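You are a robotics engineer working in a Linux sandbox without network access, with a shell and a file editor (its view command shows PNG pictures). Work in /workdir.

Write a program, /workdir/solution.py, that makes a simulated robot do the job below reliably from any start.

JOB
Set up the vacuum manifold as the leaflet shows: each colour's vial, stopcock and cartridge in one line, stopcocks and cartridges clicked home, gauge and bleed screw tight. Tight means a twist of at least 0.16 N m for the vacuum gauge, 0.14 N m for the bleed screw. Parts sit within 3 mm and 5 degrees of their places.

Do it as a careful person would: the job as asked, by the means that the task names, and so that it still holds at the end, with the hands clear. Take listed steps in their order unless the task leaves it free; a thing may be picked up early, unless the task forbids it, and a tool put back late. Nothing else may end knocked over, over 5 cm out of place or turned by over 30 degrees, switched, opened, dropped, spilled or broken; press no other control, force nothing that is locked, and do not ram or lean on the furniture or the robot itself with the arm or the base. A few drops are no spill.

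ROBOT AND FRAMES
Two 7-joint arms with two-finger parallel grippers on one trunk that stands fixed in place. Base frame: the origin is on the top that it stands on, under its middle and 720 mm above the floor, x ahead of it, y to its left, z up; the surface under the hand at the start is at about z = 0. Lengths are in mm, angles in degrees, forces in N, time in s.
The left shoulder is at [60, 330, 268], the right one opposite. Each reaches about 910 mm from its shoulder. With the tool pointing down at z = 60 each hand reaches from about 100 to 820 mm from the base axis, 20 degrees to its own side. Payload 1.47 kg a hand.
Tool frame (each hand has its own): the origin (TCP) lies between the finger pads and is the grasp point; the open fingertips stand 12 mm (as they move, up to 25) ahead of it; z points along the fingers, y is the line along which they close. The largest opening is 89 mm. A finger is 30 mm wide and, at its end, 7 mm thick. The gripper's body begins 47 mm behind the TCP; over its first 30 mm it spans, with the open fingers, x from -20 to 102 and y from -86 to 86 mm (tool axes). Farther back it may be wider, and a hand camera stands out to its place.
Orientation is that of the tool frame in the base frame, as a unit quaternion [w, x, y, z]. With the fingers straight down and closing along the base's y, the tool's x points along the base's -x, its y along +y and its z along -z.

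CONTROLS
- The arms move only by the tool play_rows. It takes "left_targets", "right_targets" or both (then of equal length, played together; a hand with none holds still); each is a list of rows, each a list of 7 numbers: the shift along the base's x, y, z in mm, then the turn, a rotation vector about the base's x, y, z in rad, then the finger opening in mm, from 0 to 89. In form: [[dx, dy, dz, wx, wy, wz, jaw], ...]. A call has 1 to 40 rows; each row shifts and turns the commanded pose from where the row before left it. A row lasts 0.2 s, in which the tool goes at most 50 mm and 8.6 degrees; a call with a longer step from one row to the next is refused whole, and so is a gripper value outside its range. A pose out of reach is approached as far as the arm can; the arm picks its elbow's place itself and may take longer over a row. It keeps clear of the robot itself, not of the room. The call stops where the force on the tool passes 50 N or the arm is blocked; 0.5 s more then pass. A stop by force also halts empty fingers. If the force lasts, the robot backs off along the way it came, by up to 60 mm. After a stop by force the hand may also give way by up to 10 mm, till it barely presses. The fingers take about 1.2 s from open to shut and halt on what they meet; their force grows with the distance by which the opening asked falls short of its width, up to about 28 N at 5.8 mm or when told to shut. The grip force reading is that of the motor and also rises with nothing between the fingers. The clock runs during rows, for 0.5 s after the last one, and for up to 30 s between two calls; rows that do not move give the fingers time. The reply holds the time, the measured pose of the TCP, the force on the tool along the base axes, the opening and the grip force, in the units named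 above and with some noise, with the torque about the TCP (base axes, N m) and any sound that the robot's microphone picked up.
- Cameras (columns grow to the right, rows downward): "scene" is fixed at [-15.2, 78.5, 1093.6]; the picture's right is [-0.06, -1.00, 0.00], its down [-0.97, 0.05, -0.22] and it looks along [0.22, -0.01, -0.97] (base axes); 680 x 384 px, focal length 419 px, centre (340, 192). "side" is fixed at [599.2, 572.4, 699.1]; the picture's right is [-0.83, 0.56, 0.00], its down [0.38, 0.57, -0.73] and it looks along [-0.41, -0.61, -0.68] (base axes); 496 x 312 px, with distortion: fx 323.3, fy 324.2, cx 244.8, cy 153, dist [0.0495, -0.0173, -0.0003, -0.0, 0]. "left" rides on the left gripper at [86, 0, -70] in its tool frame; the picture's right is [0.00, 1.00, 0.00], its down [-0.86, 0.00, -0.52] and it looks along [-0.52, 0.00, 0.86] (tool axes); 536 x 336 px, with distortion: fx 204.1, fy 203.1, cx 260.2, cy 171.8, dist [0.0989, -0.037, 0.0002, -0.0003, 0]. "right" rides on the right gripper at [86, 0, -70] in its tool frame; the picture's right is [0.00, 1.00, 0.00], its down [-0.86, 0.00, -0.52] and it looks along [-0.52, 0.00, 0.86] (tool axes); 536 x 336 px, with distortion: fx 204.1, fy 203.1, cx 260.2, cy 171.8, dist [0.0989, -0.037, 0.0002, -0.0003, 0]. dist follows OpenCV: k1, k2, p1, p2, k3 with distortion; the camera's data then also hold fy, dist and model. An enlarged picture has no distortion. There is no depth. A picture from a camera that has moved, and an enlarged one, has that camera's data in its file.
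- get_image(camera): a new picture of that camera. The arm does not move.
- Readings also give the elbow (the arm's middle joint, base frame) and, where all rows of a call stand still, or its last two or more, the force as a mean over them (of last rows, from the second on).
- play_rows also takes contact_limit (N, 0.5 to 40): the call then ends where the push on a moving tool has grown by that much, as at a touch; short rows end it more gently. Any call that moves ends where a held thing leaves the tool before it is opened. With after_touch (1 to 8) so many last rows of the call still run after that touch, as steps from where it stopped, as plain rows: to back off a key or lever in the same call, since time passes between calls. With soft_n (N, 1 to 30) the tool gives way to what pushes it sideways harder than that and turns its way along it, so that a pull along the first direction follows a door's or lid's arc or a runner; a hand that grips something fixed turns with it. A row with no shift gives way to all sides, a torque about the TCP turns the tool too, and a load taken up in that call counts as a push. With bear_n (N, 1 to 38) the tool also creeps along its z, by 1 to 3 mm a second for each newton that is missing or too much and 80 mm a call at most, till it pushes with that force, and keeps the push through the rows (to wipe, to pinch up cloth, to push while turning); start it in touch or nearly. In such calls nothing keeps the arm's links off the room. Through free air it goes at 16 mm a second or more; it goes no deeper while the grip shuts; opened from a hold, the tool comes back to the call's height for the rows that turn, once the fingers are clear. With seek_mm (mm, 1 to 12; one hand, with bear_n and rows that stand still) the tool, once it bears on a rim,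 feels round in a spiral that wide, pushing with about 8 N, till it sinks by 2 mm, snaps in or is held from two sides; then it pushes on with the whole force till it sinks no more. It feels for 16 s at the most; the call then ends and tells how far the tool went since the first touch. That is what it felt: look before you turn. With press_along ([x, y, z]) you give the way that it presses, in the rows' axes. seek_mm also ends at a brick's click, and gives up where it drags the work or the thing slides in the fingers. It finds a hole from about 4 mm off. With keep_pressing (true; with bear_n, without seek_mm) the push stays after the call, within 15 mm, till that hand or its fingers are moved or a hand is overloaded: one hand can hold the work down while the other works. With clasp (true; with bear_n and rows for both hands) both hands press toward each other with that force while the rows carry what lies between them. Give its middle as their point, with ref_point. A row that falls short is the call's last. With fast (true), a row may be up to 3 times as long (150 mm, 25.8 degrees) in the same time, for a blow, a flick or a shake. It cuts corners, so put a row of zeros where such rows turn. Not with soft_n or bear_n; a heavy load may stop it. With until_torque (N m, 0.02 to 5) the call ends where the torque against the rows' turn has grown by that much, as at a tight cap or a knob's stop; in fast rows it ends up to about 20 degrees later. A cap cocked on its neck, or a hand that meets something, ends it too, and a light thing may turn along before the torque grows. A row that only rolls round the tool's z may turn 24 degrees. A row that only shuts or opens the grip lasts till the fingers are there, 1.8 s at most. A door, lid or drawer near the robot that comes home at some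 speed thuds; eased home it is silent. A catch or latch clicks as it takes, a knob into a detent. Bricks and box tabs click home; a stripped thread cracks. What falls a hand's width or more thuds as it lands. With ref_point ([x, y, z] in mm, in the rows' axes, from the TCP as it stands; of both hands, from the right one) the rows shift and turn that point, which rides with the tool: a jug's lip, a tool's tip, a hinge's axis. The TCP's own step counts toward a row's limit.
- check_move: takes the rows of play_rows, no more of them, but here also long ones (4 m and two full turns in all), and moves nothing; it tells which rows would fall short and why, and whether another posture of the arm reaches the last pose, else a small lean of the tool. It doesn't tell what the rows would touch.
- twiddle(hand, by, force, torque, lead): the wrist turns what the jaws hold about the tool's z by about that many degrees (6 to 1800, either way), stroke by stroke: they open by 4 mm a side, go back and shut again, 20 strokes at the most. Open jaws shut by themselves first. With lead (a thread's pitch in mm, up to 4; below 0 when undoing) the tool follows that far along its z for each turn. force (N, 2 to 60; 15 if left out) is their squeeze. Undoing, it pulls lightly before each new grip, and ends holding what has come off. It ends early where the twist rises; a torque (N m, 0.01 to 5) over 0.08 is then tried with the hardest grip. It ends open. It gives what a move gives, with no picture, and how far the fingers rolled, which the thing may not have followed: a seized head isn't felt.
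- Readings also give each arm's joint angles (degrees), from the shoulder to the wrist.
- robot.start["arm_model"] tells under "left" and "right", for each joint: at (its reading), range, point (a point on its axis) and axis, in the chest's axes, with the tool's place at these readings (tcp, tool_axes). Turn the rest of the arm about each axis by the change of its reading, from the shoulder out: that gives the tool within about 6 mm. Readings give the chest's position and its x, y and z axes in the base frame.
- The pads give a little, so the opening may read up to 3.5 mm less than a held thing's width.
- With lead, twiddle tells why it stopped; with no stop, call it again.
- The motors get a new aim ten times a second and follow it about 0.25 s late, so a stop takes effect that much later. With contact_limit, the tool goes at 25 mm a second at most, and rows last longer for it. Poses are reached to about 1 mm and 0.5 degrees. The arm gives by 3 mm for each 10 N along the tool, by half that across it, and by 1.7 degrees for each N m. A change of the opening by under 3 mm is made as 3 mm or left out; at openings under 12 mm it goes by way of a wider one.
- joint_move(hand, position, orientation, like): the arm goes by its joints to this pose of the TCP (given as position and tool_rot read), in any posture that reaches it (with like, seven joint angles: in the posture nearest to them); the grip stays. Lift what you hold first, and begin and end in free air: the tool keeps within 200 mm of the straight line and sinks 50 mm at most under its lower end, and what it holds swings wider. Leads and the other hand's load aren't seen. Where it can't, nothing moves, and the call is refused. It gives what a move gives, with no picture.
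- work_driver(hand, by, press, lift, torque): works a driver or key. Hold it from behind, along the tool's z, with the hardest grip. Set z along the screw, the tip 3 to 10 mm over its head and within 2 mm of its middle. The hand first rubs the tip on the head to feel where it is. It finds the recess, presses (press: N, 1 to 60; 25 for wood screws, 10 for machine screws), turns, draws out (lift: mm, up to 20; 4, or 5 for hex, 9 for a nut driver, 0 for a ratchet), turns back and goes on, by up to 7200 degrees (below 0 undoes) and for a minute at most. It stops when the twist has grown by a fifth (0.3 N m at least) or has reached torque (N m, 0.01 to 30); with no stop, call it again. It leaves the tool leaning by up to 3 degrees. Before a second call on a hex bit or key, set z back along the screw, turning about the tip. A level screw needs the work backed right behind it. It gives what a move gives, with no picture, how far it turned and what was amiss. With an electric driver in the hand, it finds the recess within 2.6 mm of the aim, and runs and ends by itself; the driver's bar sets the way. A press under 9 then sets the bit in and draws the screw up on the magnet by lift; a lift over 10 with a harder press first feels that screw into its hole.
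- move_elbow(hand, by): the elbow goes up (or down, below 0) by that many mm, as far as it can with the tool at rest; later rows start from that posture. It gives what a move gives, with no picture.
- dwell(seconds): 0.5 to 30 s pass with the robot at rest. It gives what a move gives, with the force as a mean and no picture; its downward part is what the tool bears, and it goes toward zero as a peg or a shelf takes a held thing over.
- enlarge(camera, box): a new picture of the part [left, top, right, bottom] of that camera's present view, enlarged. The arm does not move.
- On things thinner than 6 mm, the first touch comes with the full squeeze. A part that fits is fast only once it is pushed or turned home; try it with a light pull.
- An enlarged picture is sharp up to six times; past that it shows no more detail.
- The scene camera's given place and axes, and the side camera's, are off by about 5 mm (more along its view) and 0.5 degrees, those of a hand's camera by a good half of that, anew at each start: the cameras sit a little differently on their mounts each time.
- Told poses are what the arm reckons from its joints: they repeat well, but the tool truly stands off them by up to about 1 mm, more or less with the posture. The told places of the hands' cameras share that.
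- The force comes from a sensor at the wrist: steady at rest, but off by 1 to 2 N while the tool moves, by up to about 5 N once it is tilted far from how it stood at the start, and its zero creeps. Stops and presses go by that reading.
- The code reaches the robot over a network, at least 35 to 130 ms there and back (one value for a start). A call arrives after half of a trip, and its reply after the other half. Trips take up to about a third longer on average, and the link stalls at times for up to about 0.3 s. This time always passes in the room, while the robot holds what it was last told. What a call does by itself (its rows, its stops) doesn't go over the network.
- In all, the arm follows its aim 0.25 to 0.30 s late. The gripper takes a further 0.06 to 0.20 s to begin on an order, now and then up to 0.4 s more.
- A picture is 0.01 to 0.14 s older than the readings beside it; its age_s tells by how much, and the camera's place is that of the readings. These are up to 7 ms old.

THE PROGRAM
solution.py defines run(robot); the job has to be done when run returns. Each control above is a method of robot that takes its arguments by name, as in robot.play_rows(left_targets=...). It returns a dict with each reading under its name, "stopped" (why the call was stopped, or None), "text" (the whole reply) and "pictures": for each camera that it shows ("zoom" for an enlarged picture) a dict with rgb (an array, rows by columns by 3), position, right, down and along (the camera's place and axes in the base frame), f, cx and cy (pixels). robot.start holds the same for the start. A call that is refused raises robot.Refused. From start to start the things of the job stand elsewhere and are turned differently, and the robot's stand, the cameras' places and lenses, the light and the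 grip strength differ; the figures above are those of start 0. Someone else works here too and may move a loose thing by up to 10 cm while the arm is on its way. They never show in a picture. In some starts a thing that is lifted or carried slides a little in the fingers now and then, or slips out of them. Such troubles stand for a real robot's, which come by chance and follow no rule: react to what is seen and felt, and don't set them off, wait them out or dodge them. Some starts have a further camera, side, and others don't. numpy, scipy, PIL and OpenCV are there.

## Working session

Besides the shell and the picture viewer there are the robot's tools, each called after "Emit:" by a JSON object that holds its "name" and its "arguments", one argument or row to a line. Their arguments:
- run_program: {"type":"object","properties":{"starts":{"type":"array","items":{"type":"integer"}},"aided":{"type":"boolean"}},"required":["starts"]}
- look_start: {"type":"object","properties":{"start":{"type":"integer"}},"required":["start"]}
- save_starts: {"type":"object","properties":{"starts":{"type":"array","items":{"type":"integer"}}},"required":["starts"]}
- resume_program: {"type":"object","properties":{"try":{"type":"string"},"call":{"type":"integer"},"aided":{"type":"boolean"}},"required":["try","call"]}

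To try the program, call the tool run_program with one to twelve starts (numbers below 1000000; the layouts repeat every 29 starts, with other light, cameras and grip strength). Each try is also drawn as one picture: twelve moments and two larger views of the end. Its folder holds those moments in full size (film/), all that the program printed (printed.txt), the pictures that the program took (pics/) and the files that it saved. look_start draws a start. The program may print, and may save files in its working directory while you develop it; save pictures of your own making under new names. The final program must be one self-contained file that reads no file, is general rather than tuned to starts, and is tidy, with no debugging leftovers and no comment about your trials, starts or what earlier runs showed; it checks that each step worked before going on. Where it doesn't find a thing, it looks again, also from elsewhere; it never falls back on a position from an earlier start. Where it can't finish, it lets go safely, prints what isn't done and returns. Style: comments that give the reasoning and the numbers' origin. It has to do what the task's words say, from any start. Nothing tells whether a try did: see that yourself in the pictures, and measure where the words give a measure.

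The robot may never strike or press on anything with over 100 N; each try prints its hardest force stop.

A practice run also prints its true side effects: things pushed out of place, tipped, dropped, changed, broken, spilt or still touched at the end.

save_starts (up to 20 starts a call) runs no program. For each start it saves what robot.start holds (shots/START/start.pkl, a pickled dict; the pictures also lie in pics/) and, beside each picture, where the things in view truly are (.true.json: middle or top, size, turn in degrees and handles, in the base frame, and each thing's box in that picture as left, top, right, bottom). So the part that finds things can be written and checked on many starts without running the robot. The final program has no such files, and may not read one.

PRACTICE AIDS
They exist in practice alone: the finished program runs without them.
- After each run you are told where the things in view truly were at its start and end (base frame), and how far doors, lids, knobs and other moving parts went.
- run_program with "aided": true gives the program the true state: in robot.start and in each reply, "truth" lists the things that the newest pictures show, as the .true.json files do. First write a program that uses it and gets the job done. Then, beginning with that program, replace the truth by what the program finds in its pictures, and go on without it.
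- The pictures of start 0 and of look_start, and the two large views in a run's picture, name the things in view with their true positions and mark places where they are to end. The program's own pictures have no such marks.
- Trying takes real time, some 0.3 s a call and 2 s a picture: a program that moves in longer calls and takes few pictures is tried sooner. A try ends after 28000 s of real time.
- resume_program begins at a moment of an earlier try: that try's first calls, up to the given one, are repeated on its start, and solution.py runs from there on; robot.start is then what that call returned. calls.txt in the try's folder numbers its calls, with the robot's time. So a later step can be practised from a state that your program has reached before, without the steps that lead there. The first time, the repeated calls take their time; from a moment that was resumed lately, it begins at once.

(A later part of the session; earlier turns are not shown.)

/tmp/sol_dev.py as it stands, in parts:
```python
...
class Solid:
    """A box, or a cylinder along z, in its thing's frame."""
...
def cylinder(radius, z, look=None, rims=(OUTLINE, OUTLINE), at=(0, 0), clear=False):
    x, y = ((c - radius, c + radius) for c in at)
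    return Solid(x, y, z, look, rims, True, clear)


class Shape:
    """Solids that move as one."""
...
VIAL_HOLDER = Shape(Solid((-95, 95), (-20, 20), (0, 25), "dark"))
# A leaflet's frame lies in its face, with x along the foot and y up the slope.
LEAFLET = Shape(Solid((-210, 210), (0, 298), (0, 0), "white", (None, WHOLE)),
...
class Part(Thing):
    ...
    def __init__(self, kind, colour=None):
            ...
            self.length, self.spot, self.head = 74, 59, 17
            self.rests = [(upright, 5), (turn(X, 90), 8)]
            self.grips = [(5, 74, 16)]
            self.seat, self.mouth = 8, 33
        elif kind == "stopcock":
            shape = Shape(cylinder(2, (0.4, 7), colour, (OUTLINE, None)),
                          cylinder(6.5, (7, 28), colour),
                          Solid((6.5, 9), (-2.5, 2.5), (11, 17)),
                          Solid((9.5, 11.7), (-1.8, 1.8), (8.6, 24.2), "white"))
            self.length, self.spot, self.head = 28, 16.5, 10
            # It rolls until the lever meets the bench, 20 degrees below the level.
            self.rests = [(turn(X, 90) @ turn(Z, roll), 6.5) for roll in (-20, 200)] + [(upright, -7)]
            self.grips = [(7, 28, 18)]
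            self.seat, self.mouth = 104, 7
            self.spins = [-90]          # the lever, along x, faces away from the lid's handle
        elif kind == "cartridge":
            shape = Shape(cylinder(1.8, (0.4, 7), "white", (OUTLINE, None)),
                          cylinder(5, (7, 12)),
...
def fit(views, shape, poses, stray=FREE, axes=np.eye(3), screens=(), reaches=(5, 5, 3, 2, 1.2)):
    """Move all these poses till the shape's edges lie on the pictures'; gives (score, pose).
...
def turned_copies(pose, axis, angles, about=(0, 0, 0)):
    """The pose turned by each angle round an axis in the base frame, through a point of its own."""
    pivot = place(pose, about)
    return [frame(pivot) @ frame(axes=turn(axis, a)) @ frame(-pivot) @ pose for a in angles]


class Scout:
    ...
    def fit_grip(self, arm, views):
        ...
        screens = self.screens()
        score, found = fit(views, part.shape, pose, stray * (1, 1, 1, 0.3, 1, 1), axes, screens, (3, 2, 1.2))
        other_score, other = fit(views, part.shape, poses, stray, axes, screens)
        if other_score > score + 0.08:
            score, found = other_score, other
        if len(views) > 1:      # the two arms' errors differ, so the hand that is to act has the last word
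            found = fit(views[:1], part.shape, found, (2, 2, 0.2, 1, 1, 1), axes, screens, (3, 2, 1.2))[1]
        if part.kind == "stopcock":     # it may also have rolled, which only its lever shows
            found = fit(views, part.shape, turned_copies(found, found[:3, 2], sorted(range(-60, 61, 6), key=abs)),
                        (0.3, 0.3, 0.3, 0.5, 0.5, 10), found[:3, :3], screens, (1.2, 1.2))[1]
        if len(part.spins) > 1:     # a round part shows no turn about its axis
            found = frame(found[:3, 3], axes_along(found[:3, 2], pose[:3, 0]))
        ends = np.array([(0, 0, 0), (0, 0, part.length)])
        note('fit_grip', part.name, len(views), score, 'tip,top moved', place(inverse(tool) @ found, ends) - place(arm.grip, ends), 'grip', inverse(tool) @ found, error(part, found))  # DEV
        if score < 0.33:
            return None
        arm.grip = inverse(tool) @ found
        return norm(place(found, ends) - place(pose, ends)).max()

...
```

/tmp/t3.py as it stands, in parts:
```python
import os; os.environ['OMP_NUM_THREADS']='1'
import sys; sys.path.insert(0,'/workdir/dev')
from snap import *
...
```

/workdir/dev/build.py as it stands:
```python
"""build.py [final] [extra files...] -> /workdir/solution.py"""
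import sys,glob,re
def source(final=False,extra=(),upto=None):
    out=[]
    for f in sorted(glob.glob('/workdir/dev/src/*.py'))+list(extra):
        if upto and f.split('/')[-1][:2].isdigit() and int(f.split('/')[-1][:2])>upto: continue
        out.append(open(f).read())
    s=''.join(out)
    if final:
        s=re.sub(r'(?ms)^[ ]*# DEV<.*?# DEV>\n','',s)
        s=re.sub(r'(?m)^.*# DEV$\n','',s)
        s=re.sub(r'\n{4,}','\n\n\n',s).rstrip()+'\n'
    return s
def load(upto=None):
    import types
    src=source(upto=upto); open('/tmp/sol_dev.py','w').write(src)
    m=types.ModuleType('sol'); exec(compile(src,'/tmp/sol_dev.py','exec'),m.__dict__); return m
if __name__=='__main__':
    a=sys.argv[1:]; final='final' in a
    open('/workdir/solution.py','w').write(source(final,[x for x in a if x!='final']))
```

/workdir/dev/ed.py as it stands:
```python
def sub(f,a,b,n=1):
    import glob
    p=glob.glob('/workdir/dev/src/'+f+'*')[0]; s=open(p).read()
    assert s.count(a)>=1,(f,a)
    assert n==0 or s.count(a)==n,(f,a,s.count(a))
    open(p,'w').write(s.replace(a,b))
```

```bash
cd /workdir && python /tmp/t3.py '018*' | grep -v YAW | cut -c1-170 | head -50; python dev/snap.py 018_start60:114,110,111 018_start67:105 >/dev/null
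```

```text
59@64 red stopcock n2 moved 1.52 e [0.1 0.3 0.6] tilt 44.6/45 lever [-0.0, 0.94, 0.34]->[0.01, 0.78, 0.63]
59@65 red stopcock n3 moved 0.45 e [0.3 0.5 0.5] tilt 44.0/45 lever [0.01, 0.93, 0.36]->[0.01, 0.76, 0.64]
59@75 green stopcock n2 moved 1.37 e [ 2.5 -1.6 -1.5] tilt 45.3/44 lever [0.0, 0.88, 0.48]->[-0.0, 0.06, 1.0]
59@76 green stopcock n3 moved 0.32 e [ 0.4 -0.6 -0.5] tilt 44.8/44 lever [0.04, 0.89, 0.46]->[0.05, 0.89, 0.45]
59@87 yellow stopcock n2 moved 1.29 e [-0.  -0.8  0.3] tilt 45.6/45 lever [0.0, 0.94, 0.34]->[-0.0, 0.96, 0.28]
59@88 yellow stopcock n3 moved 0.5 e [ 0.4 -0.7 -0.7] tilt 45.7/45 lever [-0.0, 0.95, 0.31]->[-0.01, 0.96, 0.28]
59@98 blue stopcock n2 moved 1.66 e [-0.2 -1.3 -0.5] tilt 48.3/48 lever [-0.03, 0.94, 0.34]->[-0.02, 0.97, 0.23]
59@99 blue stopcock n3 moved 0.53 e [ 0.3 -1.4 -0.7] tilt 48.1/48 lever [-0.02, 0.95, 0.31]->[-0.01, 0.96, 0.29]
60@72 red stopcock n2 moved 0.74 e [-0.3  1.4 -0.1] tilt 42.5/42 lever [0.04, 0.94, 0.34]->[0.01, 0.96, 0.27]
60@73 red stopcock n3 moved 0.65 e [-0.4  1.3 -0.6] tilt 42.6/42 lever [0.02, 0.95, 0.3]->[0.01, 0.96, 0.26]
60@83 green stopcock n2 moved 0.89 e [-0.1  0.2 -0.4] tilt 46.2/45 lever [-0.0, -0.94, 0.34]->[0.02, -0.95, 0.31]
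60@84 green stopcock n3 moved 0.4 e [-0.3 -0.2 -0.5] tilt 46.9/45 lever [0.02, -0.94, 0.33]->[0.02, -0.96, 0.27]
60@95 yellow stopcock n2 moved 1.15 e [ 0.2 -0.6 -0.4] tilt 46.6/45 lever [0.0, -0.94, 0.34]->[0.02, -0.94, 0.34]
60@96 yellow stopcock n3 moved 0.4 e [ 0.  -0.6 -0.5] tilt 46.4/45 lever [0.02, -0.94, 0.34]->[0.02, -0.95, 0.33]
60@110 blue stopcock n2 moved 1.39 e [0.5 1.6 0.9] tilt 48.2/51 lever [-0.04, 0.94, 0.34]->[-0.05, 0.85, 0.52]
60@111 blue stopcock n3 moved 0.94 e [0.9 0.4 0.7] tilt 49.5/51 lever [-0.07, 0.86, 0.5]->[-0.07, 0.86, 0.5]
62@71 yellow stopcock n2 moved 2.29 e [-1.5  1.2  0.3] tilt 44.3/45 lever [-0.01, 0.94, 0.34]->[0.01, 0.67, 0.74]
62@72 yellow stopcock n3 moved 1.31 e [-1.4  2.  -0.1] tilt 42.7/45 lever [0.04, 0.84, 0.54]->[0.06, 0.7, 0.72]
62@82 green stopcock n2 moved 0.87 e [ 0.   0.1 -0.1] tilt 46.4/45 lever [-0.0, -0.94, 0.34]->[-0.0, -0.97, 0.25]
62@83 green stopcock n3 moved 0.23 e [ 0.   0.3 -0.3] tilt 47.2/45 lever [0.0, -0.94, 0.33]->[-0.0, -0.97, 0.25]
62@99 blue stopcock n2 moved 2.44 e [-0.9 -0.1  0.4] tilt 45.6/41 lever [-0.0, 0.94, 0.34]->[-0.04, 0.67, 0.74]
62@100 blue stopcock n3 moved 1.74 e [-1.9 -0.4  0.2] tilt 41.2/41 lever [0.06, 0.53, 0.85]->[0.06, 0.77, 0.64]
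62@111 red stopcock n2 moved 1.83 e [-1.8  2.1  1.6] tilt 39.0/39 lever [0.07, 0.94, 0.34]->[0.06, 0.95, 0.32]
62@112 red stopcock n3 moved 2.62 e [-1.8  1.6  0.7] tilt 39.7/39 lever [0.06, 0.95, 0.31]->[0.04, 0.97, 0.23]
62@121 red stopcock n2 moved 0.71 e [-0.9  1.9  0.9] tilt 44.4/45 lever [-0.0, 0.94, 0.34]->[-0.0, 0.98, 0.19]
62@122 red stopcock n3 moved 0.99 e [-1.2  1.7  0.4] tilt 44.5/45 lever [0.0, 0.95, 0.3]->[-0.0, 0.99, 0.17]
64@68 yellow stopcock n2 moved 0.76 e [-1.3  1.6  0. ] tilt 47.5/48 lever [-0.04, 0.94, 0.34]->[-0.06, 0.84, 0.53]
64@69 yellow stopcock n3 moved 0.22 e [-1.4  1.7 -0.3] tilt 47.5/48 lever [-0.04, 0.94, 0.33]->[-0.06, 0.84, 0.54]
66@78 red stopcock n2 moved 0.91 e [ 1.1 -0.8  0.3] tilt 45.6/45 lever [0.01, 0.94, 0.34]->[-0.0, 0.96, 0.29]
66@79 red stopcock n3 moved 0.43 e [ 0.8 -0.7  0.3] tilt 45.9/45 lever [-0.0, 0.95, 0.32]->[0.0, 0.97, 0.26]
66@89 green stopcock n2 moved 1.23 e [ 1.1 -0.3  0.2] tilt 40.0/39 lever [-0.07, -0.94, 0.34]->[-0.05, -0.94, 0.33]
66@90 green stopcock n3 moved 0.45 e [ 1.  -0.   0.3] tilt 40.1/39 lever [-0.06, -0.94, 0.34]->[-0.04, -0.95, 0.32]
66@112 blue stopcock n2 moved 1.16 e [ 0.5 -0.   0.1] tilt 45.2/45 lever [0.01, 0.94, 0.34]->[-0.01, 0.95, 0.31]
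66@113 blue stopcock n3 moved 0.64 e [0.6 0.1 0.1] tilt 45.4/45 lever [-0.01, 0.95, 0.32]->[-0.02, 0.95, 0.3]
66@123 yellow stopcock n2 moved 1.14 e [-0.2 -0.6  0.6] tilt 39.6/40 lever [0.07, 0.94, 0.33]->[0.09, 0.9, 0.44]
66@124 yellow stopcock n3 moved 0.93 e [0.1 0.4 0.4] tilt 40.2/40 lever [0.07, 0.93, 0.35]->[0.06, 0.92, 0.38]
67@78 red stopcock n2 moved 0.71 e [ 0.3 -0.3 -0.4] tilt 46.2/45 lever [-0.0, -0.94, 0.34]->[0.01, -0.95, 0.3]
67@79 red stopcock n3 moved 0.34 e [ 0.1 -0.4 -0.4] tilt 46.5/45 lever [0.01, -0.95, 0.32]->[0.01, -0.96, 0.29]
67@89 blue stopcock n2 moved 1.37 e [ 0.3 -0.2 -0.5] tilt 44.8/45 lever [-0.0, -0.94, 0.35]->[-0.01, -0.97, 0.25]
67@90 blue stopcock n3 moved 0.41 e [ 0.4 -0.8 -0.8] tilt 44.8/45 lever [-0.01, -0.95, 0.31]->[-0.01, -0.96, 0.26]
67@101 green stopcock n2 moved 2.55 e [ 0.2 -1.5  0.7] tilt 48.7/48 lever [0.04, -0.94, 0.34]->[0.08, -0.79, 0.61]
67@102 green stopcock n3 moved 0.62 e [ 0.4 -0.9  0. ] tilt 48.1/48 lever [0.08, -0.72, 0.68]->[0.07, -0.74, 0.67]
67@113 yellow stopcock n2 moved 1.19 e [ 0.  -1.3 -0.6] tilt 45.7/46 lever [0.0, -0.87, 0.49]->[-0.0, -0.92, 0.4]
67@114 yellow stopcock n3 moved 0.57 e [-0.1 -0.8 -0.6] tilt 45.6/46 lever [0.0, -0.89, 0.46]->[-0.01, -0.9, 0.43]
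```

View /workdir/view/a.png

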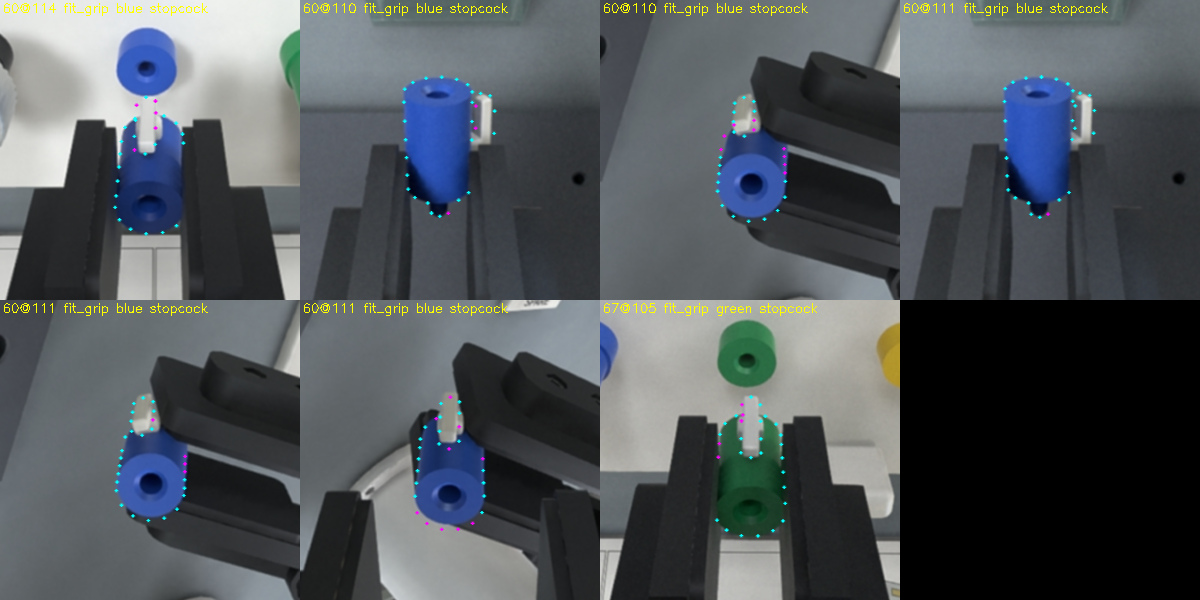

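```bash
cd /workdir && cat > /tmp/p5.py <<'EOF'
import sys; sys.path.insert(0,'/workdir/dev')
from ed import sub
sub('05','''            found = fit(views, part.shape, turned_copies(found, found[:3, 2], sorted(range(-60, 61, 6), key=abs)),
                        (0.3, 0.3, 0.3, 0.5, 0.5, 10), found[:3, :3], screens, (1.2, 1.2))[1]
''','''            poses = turned_copies(found, found[:3, 2], sorted(range(-48, 49, 4), key=abs))
            for shape, play in ((LEVER, 0.05), (part.shape, 0.5)):
                poses = found = fit(views, shape, poses, (play,) * 5 + (5,), found[:3, :3], screens, (1.2, 1.2))[1]
''')
sub('02','''# A leaflet's frame''','''LEVER = Shape(cylinder(6.5, (7, 28)), Solid((9.5, 11.7), (-1.8, 1.8), (8.6, 24.2), "white"))      # a stopcock's
# A leaflet's frame''')
sub('02','''                          Solid((9.5, 11.7), (-1.8, 1.8), (8.6, 24.2), "white"))
''','''                          LEVER.solids[1])
''')
EOF
python /tmp/p5.py && python dev/build.py && python /tmp/t3.py '018*' | cut -c1-170 | awk '{print $1,$4,$(NF-8),$(NF-7),$(NF-6),$(NF-5),$(NF-4),$(NF-3),$(NF-2),$(NF-1),$NF}' | head -70
```

```text
59@64 n2 0.6] tilt 44.6/45 lever [-0.0, 0.94, 0.34]->[0.01, 0.79, 0.62]
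59@65 n3 0.5] tilt 43.9/45 lever [0.01, 0.93, 0.36]->[0.01, 0.78, 0.62]
59@68 n1 [0.0, 1.0, -0.0]->[0.32, 0.95, 0.01] YAWERR 2.7 (true -74.0)
59@75 n2 -0.4] tilt 45.3/44 lever [0.0, 0.88, 0.48]->[0.03, 0.91, 0.41]
59@76 n3 -0.5] tilt 44.8/44 lever [0.04, 0.89, 0.46]->[0.05, 0.9, 0.44]
59@79 n1 [0.0, 1.0, 0.0]->[-0.12, 0.99, -0.0] YAWERR -6.6 (true -90.0)
59@87 n2 0.4] tilt 45.6/45 lever [0.0, 0.94, 0.34]->[-0.0, 0.97, 0.26]
59@88 n3 -0.7] tilt 45.7/45 lever [-0.0, 0.95, 0.31]->[-0.01, 0.96, 0.28]
59@91 n1 [-0.0, 1.0, 0.0]->[0.27, 0.96, 0.0] YAWERR 17.5 (true -92.0)
59@98 n2 -0.5] tilt 48.3/48 lever [-0.03, 0.94, 0.34]->[-0.02, 0.97, 0.25]
59@99 n3 -0.6] tilt 48.1/48 lever [-0.02, 0.95, 0.31]->[-0.01, 0.96, 0.27]
59@102 n1 [-0.0, 1.0, -0.0]->[-0.05, 1.0, -0.01] YAWERR -1.2 (true -92.0)
60@72 n2 -0.1] tilt 42.5/42 lever [0.04, 0.94, 0.34]->[0.01, 0.96, 0.26]
60@73 n3 -0.5] tilt 42.6/42 lever [0.02, 0.95, 0.3]->[0.01, 0.97, 0.25]
60@76 n1 [-0.0, 1.0, 0.0]->[0.7, 0.71, 0.01] YAWERR 44.9 (true -90.0)
60@83 n2 -0.4] tilt 46.2/45 lever [-0.0, -0.94, 0.34]->[0.02, -0.95, 0.3]
60@84 n3 -0.6] tilt 46.9/45 lever [0.02, -0.94, 0.33]->[0.02, -0.95, 0.3]
60@87 n1 [-0.0, 1.0, -0.0]->[-0.62, 0.79, -0.0] YAWERR -35.8 (true -92.0)
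60@95 n2 -0.4] tilt 46.6/45 lever [0.0, -0.94, 0.34]->[0.02, -0.94, 0.34]
60@96 n3 -0.5] tilt 46.4/45 lever [0.02, -0.94, 0.34]->[0.02, -0.94, 0.34]
60@99 n1 [-0.01, 1.0, 0.0]->[-0.73, 0.69, -0.02] YAWERR -46.5 (true -90.0)
60@110 n2 ] tilt 48.3/51 lever [-0.04, 0.94, 0.34]->[-0.05, 0.88, 0.48]
60@111 n3 0.7] tilt 49.5/51 lever [-0.07, 0.86, 0.5]->[-0.07, 0.86, 0.5]
60@114 n1 [1.0, -0.0, -0.0]->[1.0, -0.06, 0.02] YAWERR 1.3 (true -88.0)
62@71 n2 0.3] tilt 44.3/45 lever [-0.01, 0.94, 0.34]->[0.01, 0.69, 0.72]
62@72 n3 -0.1] tilt 42.7/45 lever [0.04, 0.84, 0.54]->[0.06, 0.69, 0.72]
62@75 n1 [0.0, 1.0, -0.0]->[0.26, 0.96, 0.01] YAWERR 18.4 (true -93.0)
62@82 n2 -0.1] tilt 46.3/45 lever [-0.0, -0.94, 0.34]->[-0.0, -0.96, 0.27]
62@83 n3 -0.4] tilt 47.2/45 lever [0.0, -0.94, 0.33]->[-0.0, -0.96, 0.27]
62@86 n1 [0.0, 1.0, 0.0]->[0.01, 1.0, -0.01] YAWERR 6.0 (true -95.0)
62@99 n2 0.4] tilt 45.6/41 lever [-0.0, 0.94, 0.34]->[-0.04, 0.67, 0.74]
62@100 n3 -0.3] tilt 41.2/41 lever [0.06, 0.53, 0.85]->[0.07, 0.4, 0.91]
62@103 n1 [-0.0, 1.0, -0.0]->[-0.2, 0.98, 0.0] YAWERR -6.9 (true -94.0)
62@111 n2 1.6] tilt 39.0/39 lever [0.07, 0.94, 0.34]->[0.06, 0.94, 0.32]
62@112 n3 0.5] tilt 39.7/39 lever [0.06, 0.95, 0.31]->[0.06, 0.95, 0.31]
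62@121 n2 0.9] tilt 44.4/45 lever [-0.0, 0.94, 0.34]->[-0.0, 0.98, 0.21]
62@122 n3 0.2] tilt 44.5/45 lever [0.0, 0.95, 0.3]->[-0.0, 0.98, 0.22]
62@125 n1 [-0.01, 1.0, -0.0]->[0.26, 0.96, 0.0] YAWERR 18.0 (true -92.0)
64@68 n2 -0.1] tilt 47.5/48 lever [-0.04, 0.94, 0.34]->[-0.06, 0.82, 0.56]
64@69 n3 -0.3] tilt 47.5/48 lever [-0.04, 0.94, 0.33]->[-0.06, 0.83, 0.55]
66@78 n2 0.3] tilt 45.6/45 lever [0.01, 0.94, 0.34]->[-0.0, 0.96, 0.27]
66@79 n3 0.3] tilt 45.9/45 lever [-0.0, 0.95, 0.32]->[0.0, 0.96, 0.3]
66@82 n1 [0.0, 1.0, -0.0]->[-0.0, 1.0, -0.01] YAWERR 2.7 (true -93.0)
66@89 n2 0.2] tilt 40.0/39 lever [-0.07, -0.94, 0.34]->[-0.05, -0.94, 0.34]
66@90 n3 0.3] tilt 40.1/39 lever [-0.06, -0.94, 0.34]->[-0.04, -0.95, 0.31]
66@93 n1 [0.0, 1.0, 0.0]->[-0.01, 1.0, -0.01] YAWERR 3.4 (true -94.0)
66@112 n2 0.1] tilt 45.2/45 lever [0.01, 0.94, 0.34]->[-0.01, 0.95, 0.33]
66@113 n3 ] tilt 45.4/45 lever [-0.01, 0.95, 0.32]->[-0.02, 0.95, 0.31]
66@116 n1 [0.01, 1.0, 0.0]->[-0.25, 0.97, -0.01] YAWERR -12.5 (true -92.0)
66@123 n2 0.6] tilt 39.6/40 lever [0.07, 0.94, 0.33]->[0.09, 0.89, 0.46]
66@124 n3 0.4] tilt 40.2/40 lever [0.07, 0.93, 0.35]->[0.06, 0.92, 0.38]
66@127 n1 [0.0, 1.0, -0.0]->[-0.66, 0.75, -0.01] YAWERR -41.1 (true -90.0)
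67@78 n2 -0.4] tilt 46.2/45 lever [-0.0, -0.94, 0.34]->[0.01, -0.95, 0.3]
67@79 n3 -0.4] tilt 46.5/45 lever [0.01, -0.95, 0.32]->[0.01, -0.96, 0.29]
67@82 n1 [0.0, 1.0, -0.0]->[0.02, 1.0, -0.0] YAWERR 3.2 (true -92.0)
67@89 n2 -0.6] tilt 44.8/45 lever [-0.0, -0.94, 0.35]->[-0.01, -0.96, 0.27]
67@90 n3 -0.7] tilt 44.8/45 lever [-0.01, -0.95, 0.31]->[-0.01, -0.96, 0.26]
67@93 n1 [0.0, 1.0, 0.0]->[-0.0, 1.0, -0.01] YAWERR 3.9 (true -94.0)
67@101 n2 0.7] tilt 48.7/48 lever [0.04, -0.94, 0.34]->[0.08, -0.78, 0.62]
67@102 n3 0.1] tilt 48.1/48 lever [0.08, -0.72, 0.68]->[0.07, -0.75, 0.66]
67@105 n1 [1.0, 0.0, -0.0]->[1.0, 0.01, 0.01] YAWERR -0.3 (true -90.0)
67@113 n2 -1.4] tilt 45.7/46 lever [0.0, -0.87, 0.49]->[0.0, -0.58, 0.81]
67@114 n3 -0.6] tilt 45.6/46 lever [0.0, -0.89, 0.46]->[-0.01, -0.91, 0.42]
67@117 n1 [0.0, 1.0, -0.0]->[-0.12, 0.99, -0.01] YAWERR -4.8 (true -93.0)
```

```bash
cd /workdir && for s in 58 60; do grep -n "bleed\|gauge\|SETBACK\|^@" runs/018_start$s/log.txt | grep -v "^.*fit_at" | sed -n '1,400p' | awk '/manifold lid/{next} {print}' | grep -B1 "bleed\|gauge\|SETBACK" | grep -v "^--" | cut -c1-230 | head -60; echo; done
```

```text
29:@4 find_leads
37:leads bleed screw [(1.13, [41.0, -175.0, 15.0]), (0.56, [262.0, 63.0, 10.0]), (0.51, [261.0, 19.0, 10.0])]
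38:leads vacuum gauge [(1.07, [346.0, -359.0, 18.0]), (0.53, [351.0, -380.0, 19.0]), (0.46, [58.0, 538.0, 19.0])]
280:@44 locate
286:locate vacuum gauge 0.87 [[345.3, -359.9, -0.0] z[0.0, -0.0, 1.0] x[1.0, 0.07, 0.0]] rivals [0.42] pic #206 err [0.3, -0.9, -0.8] tilt 0/0 yaw -73.0
291:@46 picking took 0.3
292:PICK vacuum gauge right set in cost 0.05 tool [[345.3, -359.9, 47.5] z[0.0, 0.0, -1.0] x[0.07, -1.0, 0.0]] w 39.8 53.8 grip [[-0.0, 0.0, 47.5] z[0.0, -0.0, -1.0] x[-0.0, -1.0, -0.0]] pic #206 err [0.3, -0.9, -0.8] tilt 0/0 yaw
297:@47 track
298:track vacuum gauge 0.92 [[345.5, -359.8, -0.0] z[0.0, -0.0, 1.0] x[1.0, 0.07, 0.0]] moved 0.24 pic #212 err [0.5, -0.8, -0.8] tilt 0/0 yaw -73.0
303:@48 seating took 0.0
304:SET vacuum gauge right [[273.4, 164.4, 151.0] z[-0.003, 0.0, -1.0] x[-1.0, -0.0, 0.0]] cost 0.0
310:@50 fit_grip
311:fit_grip vacuum gauge 1 0.49 tip,top moved [[1.03, -0.24, 4.56], [2.54, -0.32, 4.6]] grip [[0.9, -0.2, 52.1] z[0.044, -0.002, -0.999] x[0.0, -1.0, 0.0]] pic #222 err [-3.1, 0.4, 4.5] tilt 2/0 yaw -169.0
313:@51 fit_grip
314:fit_grip vacuum gauge 2 0.75 tip,top moved [[-1.08, -0.11, 4.89], [-3.08, -0.23, 4.86]] grip [[-0.2, -0.3, 57.0] z[-0.01, -0.005, -1.0] x[0.0, -1.0, 0.01]] pic #225 err [-1.2, -0.0, -0.6] tilt 1/0 yaw -169.0
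320:  light gauge [0.11, 0.48, 2.86]
326:SETBACK the vacuum gauge doesn't come tight
332:@52 locate
338:locate bleed screw 0.85 [[39.5, -175.1, -0.0] z[-0.0, -0.0, 1.0] x[1.0, -0.07, 0.0]] rivals [0.11] pic #242 err [0.5, -0.1, -0.1] tilt 0/0 yaw -120.0
339:@53 picking took 19.1
340:PICK bleed screw right set in cost 2.41 tool [[39.5, -175.1, 43.5] z[0.0, 0.0, -1.0] x[-0.95, 0.33, -0.0]] w 23.56 37.56 grip [[-0.0, -0.0, 43.5] z[0.0, 0.0, -1.0] x[-0.97, 0.26, -0.0]] pic #242 err [0.5, -0.1, -0.1] tilt 0/0 
346:@54 track
347:track bleed screw 0.83 [[38.8, -175.5, -0.0] z[-0.0, -0.0, 1.0] x[1.0, -0.07, 0.0]] moved 0.75 pic #253 err [-0.2, -0.5, -0.1] tilt 0/0 yaw -120.0
352:SETBACK the fingers didn't get the bleed screw right
359:@55 locate
364:locate bleed screw 0.5 [[87.2, -245.7, 3.0] z[-0.508, 0.732, 0.454] x[-0.82, -0.57, -0.0]] rivals [] pic #265 err [2.6, -5.8, -3.2] tilt 63/90 yaw -146.0
365:locate bleed screw 0.47 [[78.2, -240.2, 3.0] z[-0.075, 0.888, 0.454] x[-1.0, -0.08, 0.0]] rivals [] pic #265 err [0.1, 2.1, -3.2] tilt 63/90 yaw -146.0
366:locate bleed screw 0.42 [[47.1, -89.1, 30.0] z[-0.0, 0.0, -1.0] x[1.0, 0.0, -0.0]] rivals [] pic #265 err [-29.9, 139.9, 2.1] tilt 180/90 yaw -146.0
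367:locate bleed screw 0.35 [[126.5, -130.9, 12.0] z[-0.476, -0.879, -0.0] x[0.88, -0.48, 0.0]] rivals [] pic #265 err [42.4, 84.9, -1.0] tilt 90/90 yaw -146.0
368:@56 find_leads
369:leads bleed screw [(0.58, [46.0, -91.0, 10.0]), (0.16, [336.0, 170.0, 10.0]), (0.08, [241.0, 83.0, 10.0])]
370:leads vacuum gauge [(0.35, [314.0, 301.0, 19.0]), (0.19, [282.0, 265.0, 18.0])]
374:@57 locate
380:locate bleed screw 0.54 [[56.8, -96.8, -0.0] z[-0.0, 0.0, 1.0] x[1.0, -0.07, 0.0]] rivals [0.07] pic #271 err [-20.2, 132.2, 1.9] tilt 0/90 yaw -146.0
391:@60 picking took 0.7
392:PICK bleed screw left set in cost 0.32 tool [[56.8, -96.8, 43.5] z[-0.0, -0.0, -1.0] x[0.65, -0.76, -0.0]] w 23.6 37.6 grip [[0.0, 0.0, 43.5] z[-0.0, -0.0, -1.0] x[0.71, -0.71, -0.0]] pic #271 err [-20.2, 132.2, 1.9] tilt 0/90
399:@61 track
400:track bleed screw 0.39 [[51.6, -97.2, -0.0] z[-0.0, -0.0, 1.0] x[1.0, -0.07, 0.0]] moved 5.24 pic #279 err [-25.4, 131.8, 1.9] tilt 0/90 yaw -146.0
401:SETBACK the bleed screw isn't where it was
404:@62 locate
410:locate vacuum gauge 0.87 [[274.8, 166.2, 103.7] z[0.002, -0.007, 1.0] x[1.0, -0.06, -0.0]] rivals [0.39] pic #283 err [-0.2, 1.1, -0.1] tilt 0/0 yaw -169.0
412:@63 picking took 0.6
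413:PICK vacuum gauge left set in cost 0.07 tool [[274.8, 166.0, 151.2] z[-0.0, -0.0, -1.0] x[0.2, -0.98, -0.0]] w 39.78 53.78 grip [[-0.2, -0.0, 47.5] z[0.007, -0.0, -1.0] x[0.26, -0.97, 0.0]] pic #283 err [-0.2, 1.1, -0.1] tilt 
417:@64 track
418:track vacuum gauge 0.86 [[274.6, 165.7, 103.6] z[0.002, -0.007, 1.0] x[1.0, -0.06, -0.0]] moved 0.55 pic #288 err [-0.4, 0.6, -0.2] tilt 0/0 yaw -169.0
423:@65 seating took 0.0
424:SET vacuum gauge left [[272.6, 164.8, 150.7] z[-0.012, -0.004, -1.0] x[-1.0, -0.0, 0.01]] cost 0.0
445:@71 seating took 0.0
446:SET vacuum gauge left [[272.7, 164.8, 150.7] z[-0.004, 0.012, -1.0] x[-0.0, 1.0, 0.01]] cost 0.0
467:@77 staging took 1.8
468:ASIDE vacuum gauge left [[159.9, -30.1, 47.2] z[-0.012, -0.012, -1.0] x[-0.71, -0.71, 0.02]]
471:SETBACK the left arm was stopped on its way: stopped (left hand): the held thing left the tool; the commanded pose is now the measured one
473:DROPPED vacuum gauge [[162.0, -25.1, 170.3] z[-0.011, -0.026, -1.0] x[-0.53, -0.85, 0.03]]
482:@78 locate
487:locate bleed screw 0.49 [[104.9, -148.4, 25.1] z[-0.998, -0.056, 0.004] x[0.06, -1.0, -0.06]] rivals [] pic #411 err [13.0, 79.8, 12.1] tilt 90/90 yaw -146.0
488:locate bleed screw 0.46 [[87.6, -170.8, 3.0] z[0.047, 0.89, 0.454] x[-1.0, 0.05, -0.0]] rivals [] pic #411 err [11.3, 71.5, -3.2] tilt 63/90 yaw -146.0
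489:locate bleed screw 0.41 [[57.7, -101.3, 12.0] z[-0.838, 0.546, 0.0] x[-0.55, -0.84, -0.0]] rivals [] pic #411 err [-31.8, 135.9, -1.0] tilt 90/90 yaw -146.0
490:locate bleed screw 0.32 [[182.5, -107.7, 8.0] z[-0.0, -0.0, 1.0] x[0.99, 0.16, 0.0]] rivals [] pic #411 err [105.5, 121.3, 9.9] tilt 0/90 yaw -146.0
491:@79 find_leads
492:leads bleed screw [(0.72, [395.0, -90.0, 10.0]), (0.61, [76.0, -229.0, 10.0]), (0.22, [316.0, 149.0, 10.0])]

30:@4 find_leads
39:leads vacuum gauge [(1.08, [448.0, 34.0, 18.0]), (0.47, [38.0, -538.0, 19.0]), (0.46, [74.0, 566.0, 19.0])]
41:leads bleed screw [(1.19, [458.0, 180.0, 15.0]), (0.98, [276.0, -352.0, 15.0]), (0.6, [319.0, 188.0, 15.0])]
300:@48 locate
306:locate vacuum gauge 0.83 [[447.5, 33.7, -0.0] z[0.0, -0.0, 1.0] x[1.0, -0.02, -0.0]] rivals [0.38] pic #211 err [-0.5, -0.3, -0.8] tilt 0/0 yaw -115.0
309:@50 picking took 0.4
310:PICK vacuum gauge left set in cost 0.05 tool [[447.5, 33.7, 47.5] z[-0.0, 0.0, -1.0] x[-0.28, -0.96, 0.0]] w 39.78 53.78 grip [[-0.0, 0.0, 47.5] z[0.0, 0.0, -1.0] x[-0.26, -0.97, -0.0]] pic #211 err [-0.5, -0.3, -0.8] tilt 0/0
314:@51 track
315:track vacuum gauge 0.92 [[447.3, 33.8, -0.0] z[0.0, -0.0, 1.0] x[1.0, -0.02, -0.0]] moved 0.18 pic #216 err [-0.7, -0.2, -0.8] tilt 0/0 yaw -115.0
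320:@52 seating took 0.0
321:SET vacuum gauge left [[323.8, 314.8, 150.7] z[-0.001, -0.002, -1.0] x[-0.0, 1.0, -0.0]] cost 0.0
327:@54 fit_grip
328:fit_grip vacuum gauge 1 0.86 tip,top moved [[0.68, -0.09, 0.37], [-0.05, -0.08, 0.38]] grip [[1.1, -0.0, 47.6] z[-0.021, -0.001, -1.0] x[-0.26, -0.97, 0.01]] pic #226 err [-0.3, 0.6, -1.0] tilt 1/0 yaw 81.0
333:  light gauge [0.22, -0.21, 2.11]
339:@55 track
340:track vacuum gauge 0.87 [[324.1, 316.0, 103.5] z[-0.0, 0.0, 1.0] x[-0.97, -0.24, -0.0]] moved 0.09 pic #236 err [0.1, 0.0, -0.3] tilt 0/0 yaw 87.0
341:CONFIRM vacuum gauge True
344:@56 locate
349:locate bleed screw 0.8 [[457.9, 180.1, -0.0] z[-0.0, 0.0, 1.0] x[1.0, -0.0, 0.0]] rivals [] pic #240 err [-0.1, 0.1, -0.1] tilt 0/0 yaw 87.0
350:@57 picking took 0.5
351:PICK bleed screw left set in cost 0.13 tool [[457.9, 180.1, 43.5] z[0.0, -0.0, -1.0] x[-0.5, -0.86, 0.0]] w 23.56 37.56 grip [[-0.0, -0.0, 43.5] z[0.0, -0.0, -1.0] x[-0.5, -0.87, -0.0]] pic #240 err [-0.1, 0.1, -0.1] tilt 0/0 
356:@58 track
357:track bleed screw 0.81 [[457.6, 179.5, -0.0] z[-0.0, 0.0, 1.0] x[1.0, -0.0, 0.0]] moved 0.67 pic #246 err [-0.4, -0.5, -0.1] tilt 0/0 yaw 87.0
362:@59 seating took 0.0
363:SET bleed screw left [[324.5, 105.9, 146.6] z[0.001, 0.006, -1.0] x[0.0, -1.0, -0.01]] cost 0.0
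369:@61 fit_grip
370:fit_grip bleed screw 1 0.81 tip,top moved [[0.23, 0.25, 0.05], [-0.06, 0.21, 0.05]] grip [[0.3, 0.3, 43.2] z[-0.016, -0.003, -1.0] x[-0.5, -0.86, 0.01]] pic #256 err [0.1, -0.5, -0.5] tilt 1/0 yaw 117.0
375:  light bleed [0.06, -1.03, 5.74]
377:  seek bleed [-1.09, -1.98, 5.45]
382:@62 track
383:track bleed screw 0.84 [[324.7, 103.9, 103.5] z[-0.0, 0.0, 1.0] x[0.86, 0.51, 0.0]] moved 1.63 pic #266 err [0.7, -0.1, 0.5] tilt 0/0 yaw 118.0
384:CONFIRM bleed screw True
397:@65 track
403:SETBACK the fingers didn't get the red stopcock right
721:@122 fit_grip
725:SETBACK the other hand can't get at the yellow cartridge
733:@125 fit_grip
737:SETBACK the other hand can't get at the yellow cartridge
774:@132 fit_grip
778:SETBACK the other hand can't get at the green cartridge
786:@135 fit_grip
790:SETBACK the other hand can't get at the green cartridge
829:@144 fit_grip
833:SETBACK the other hand can't get at the blue cartridge
843:@147 fit_grip
847:SETBACK the other hand can't get at the blue cartridge
885:@154 fit_grip
889:SETBACK the other hand can't get at the red cartridge
897:@157 fit_grip
901:SETBACK the other hand can't get at the red cartridge
945:@164 fit_grip
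949:SETBACK the other hand can't get at the red cartridge
```

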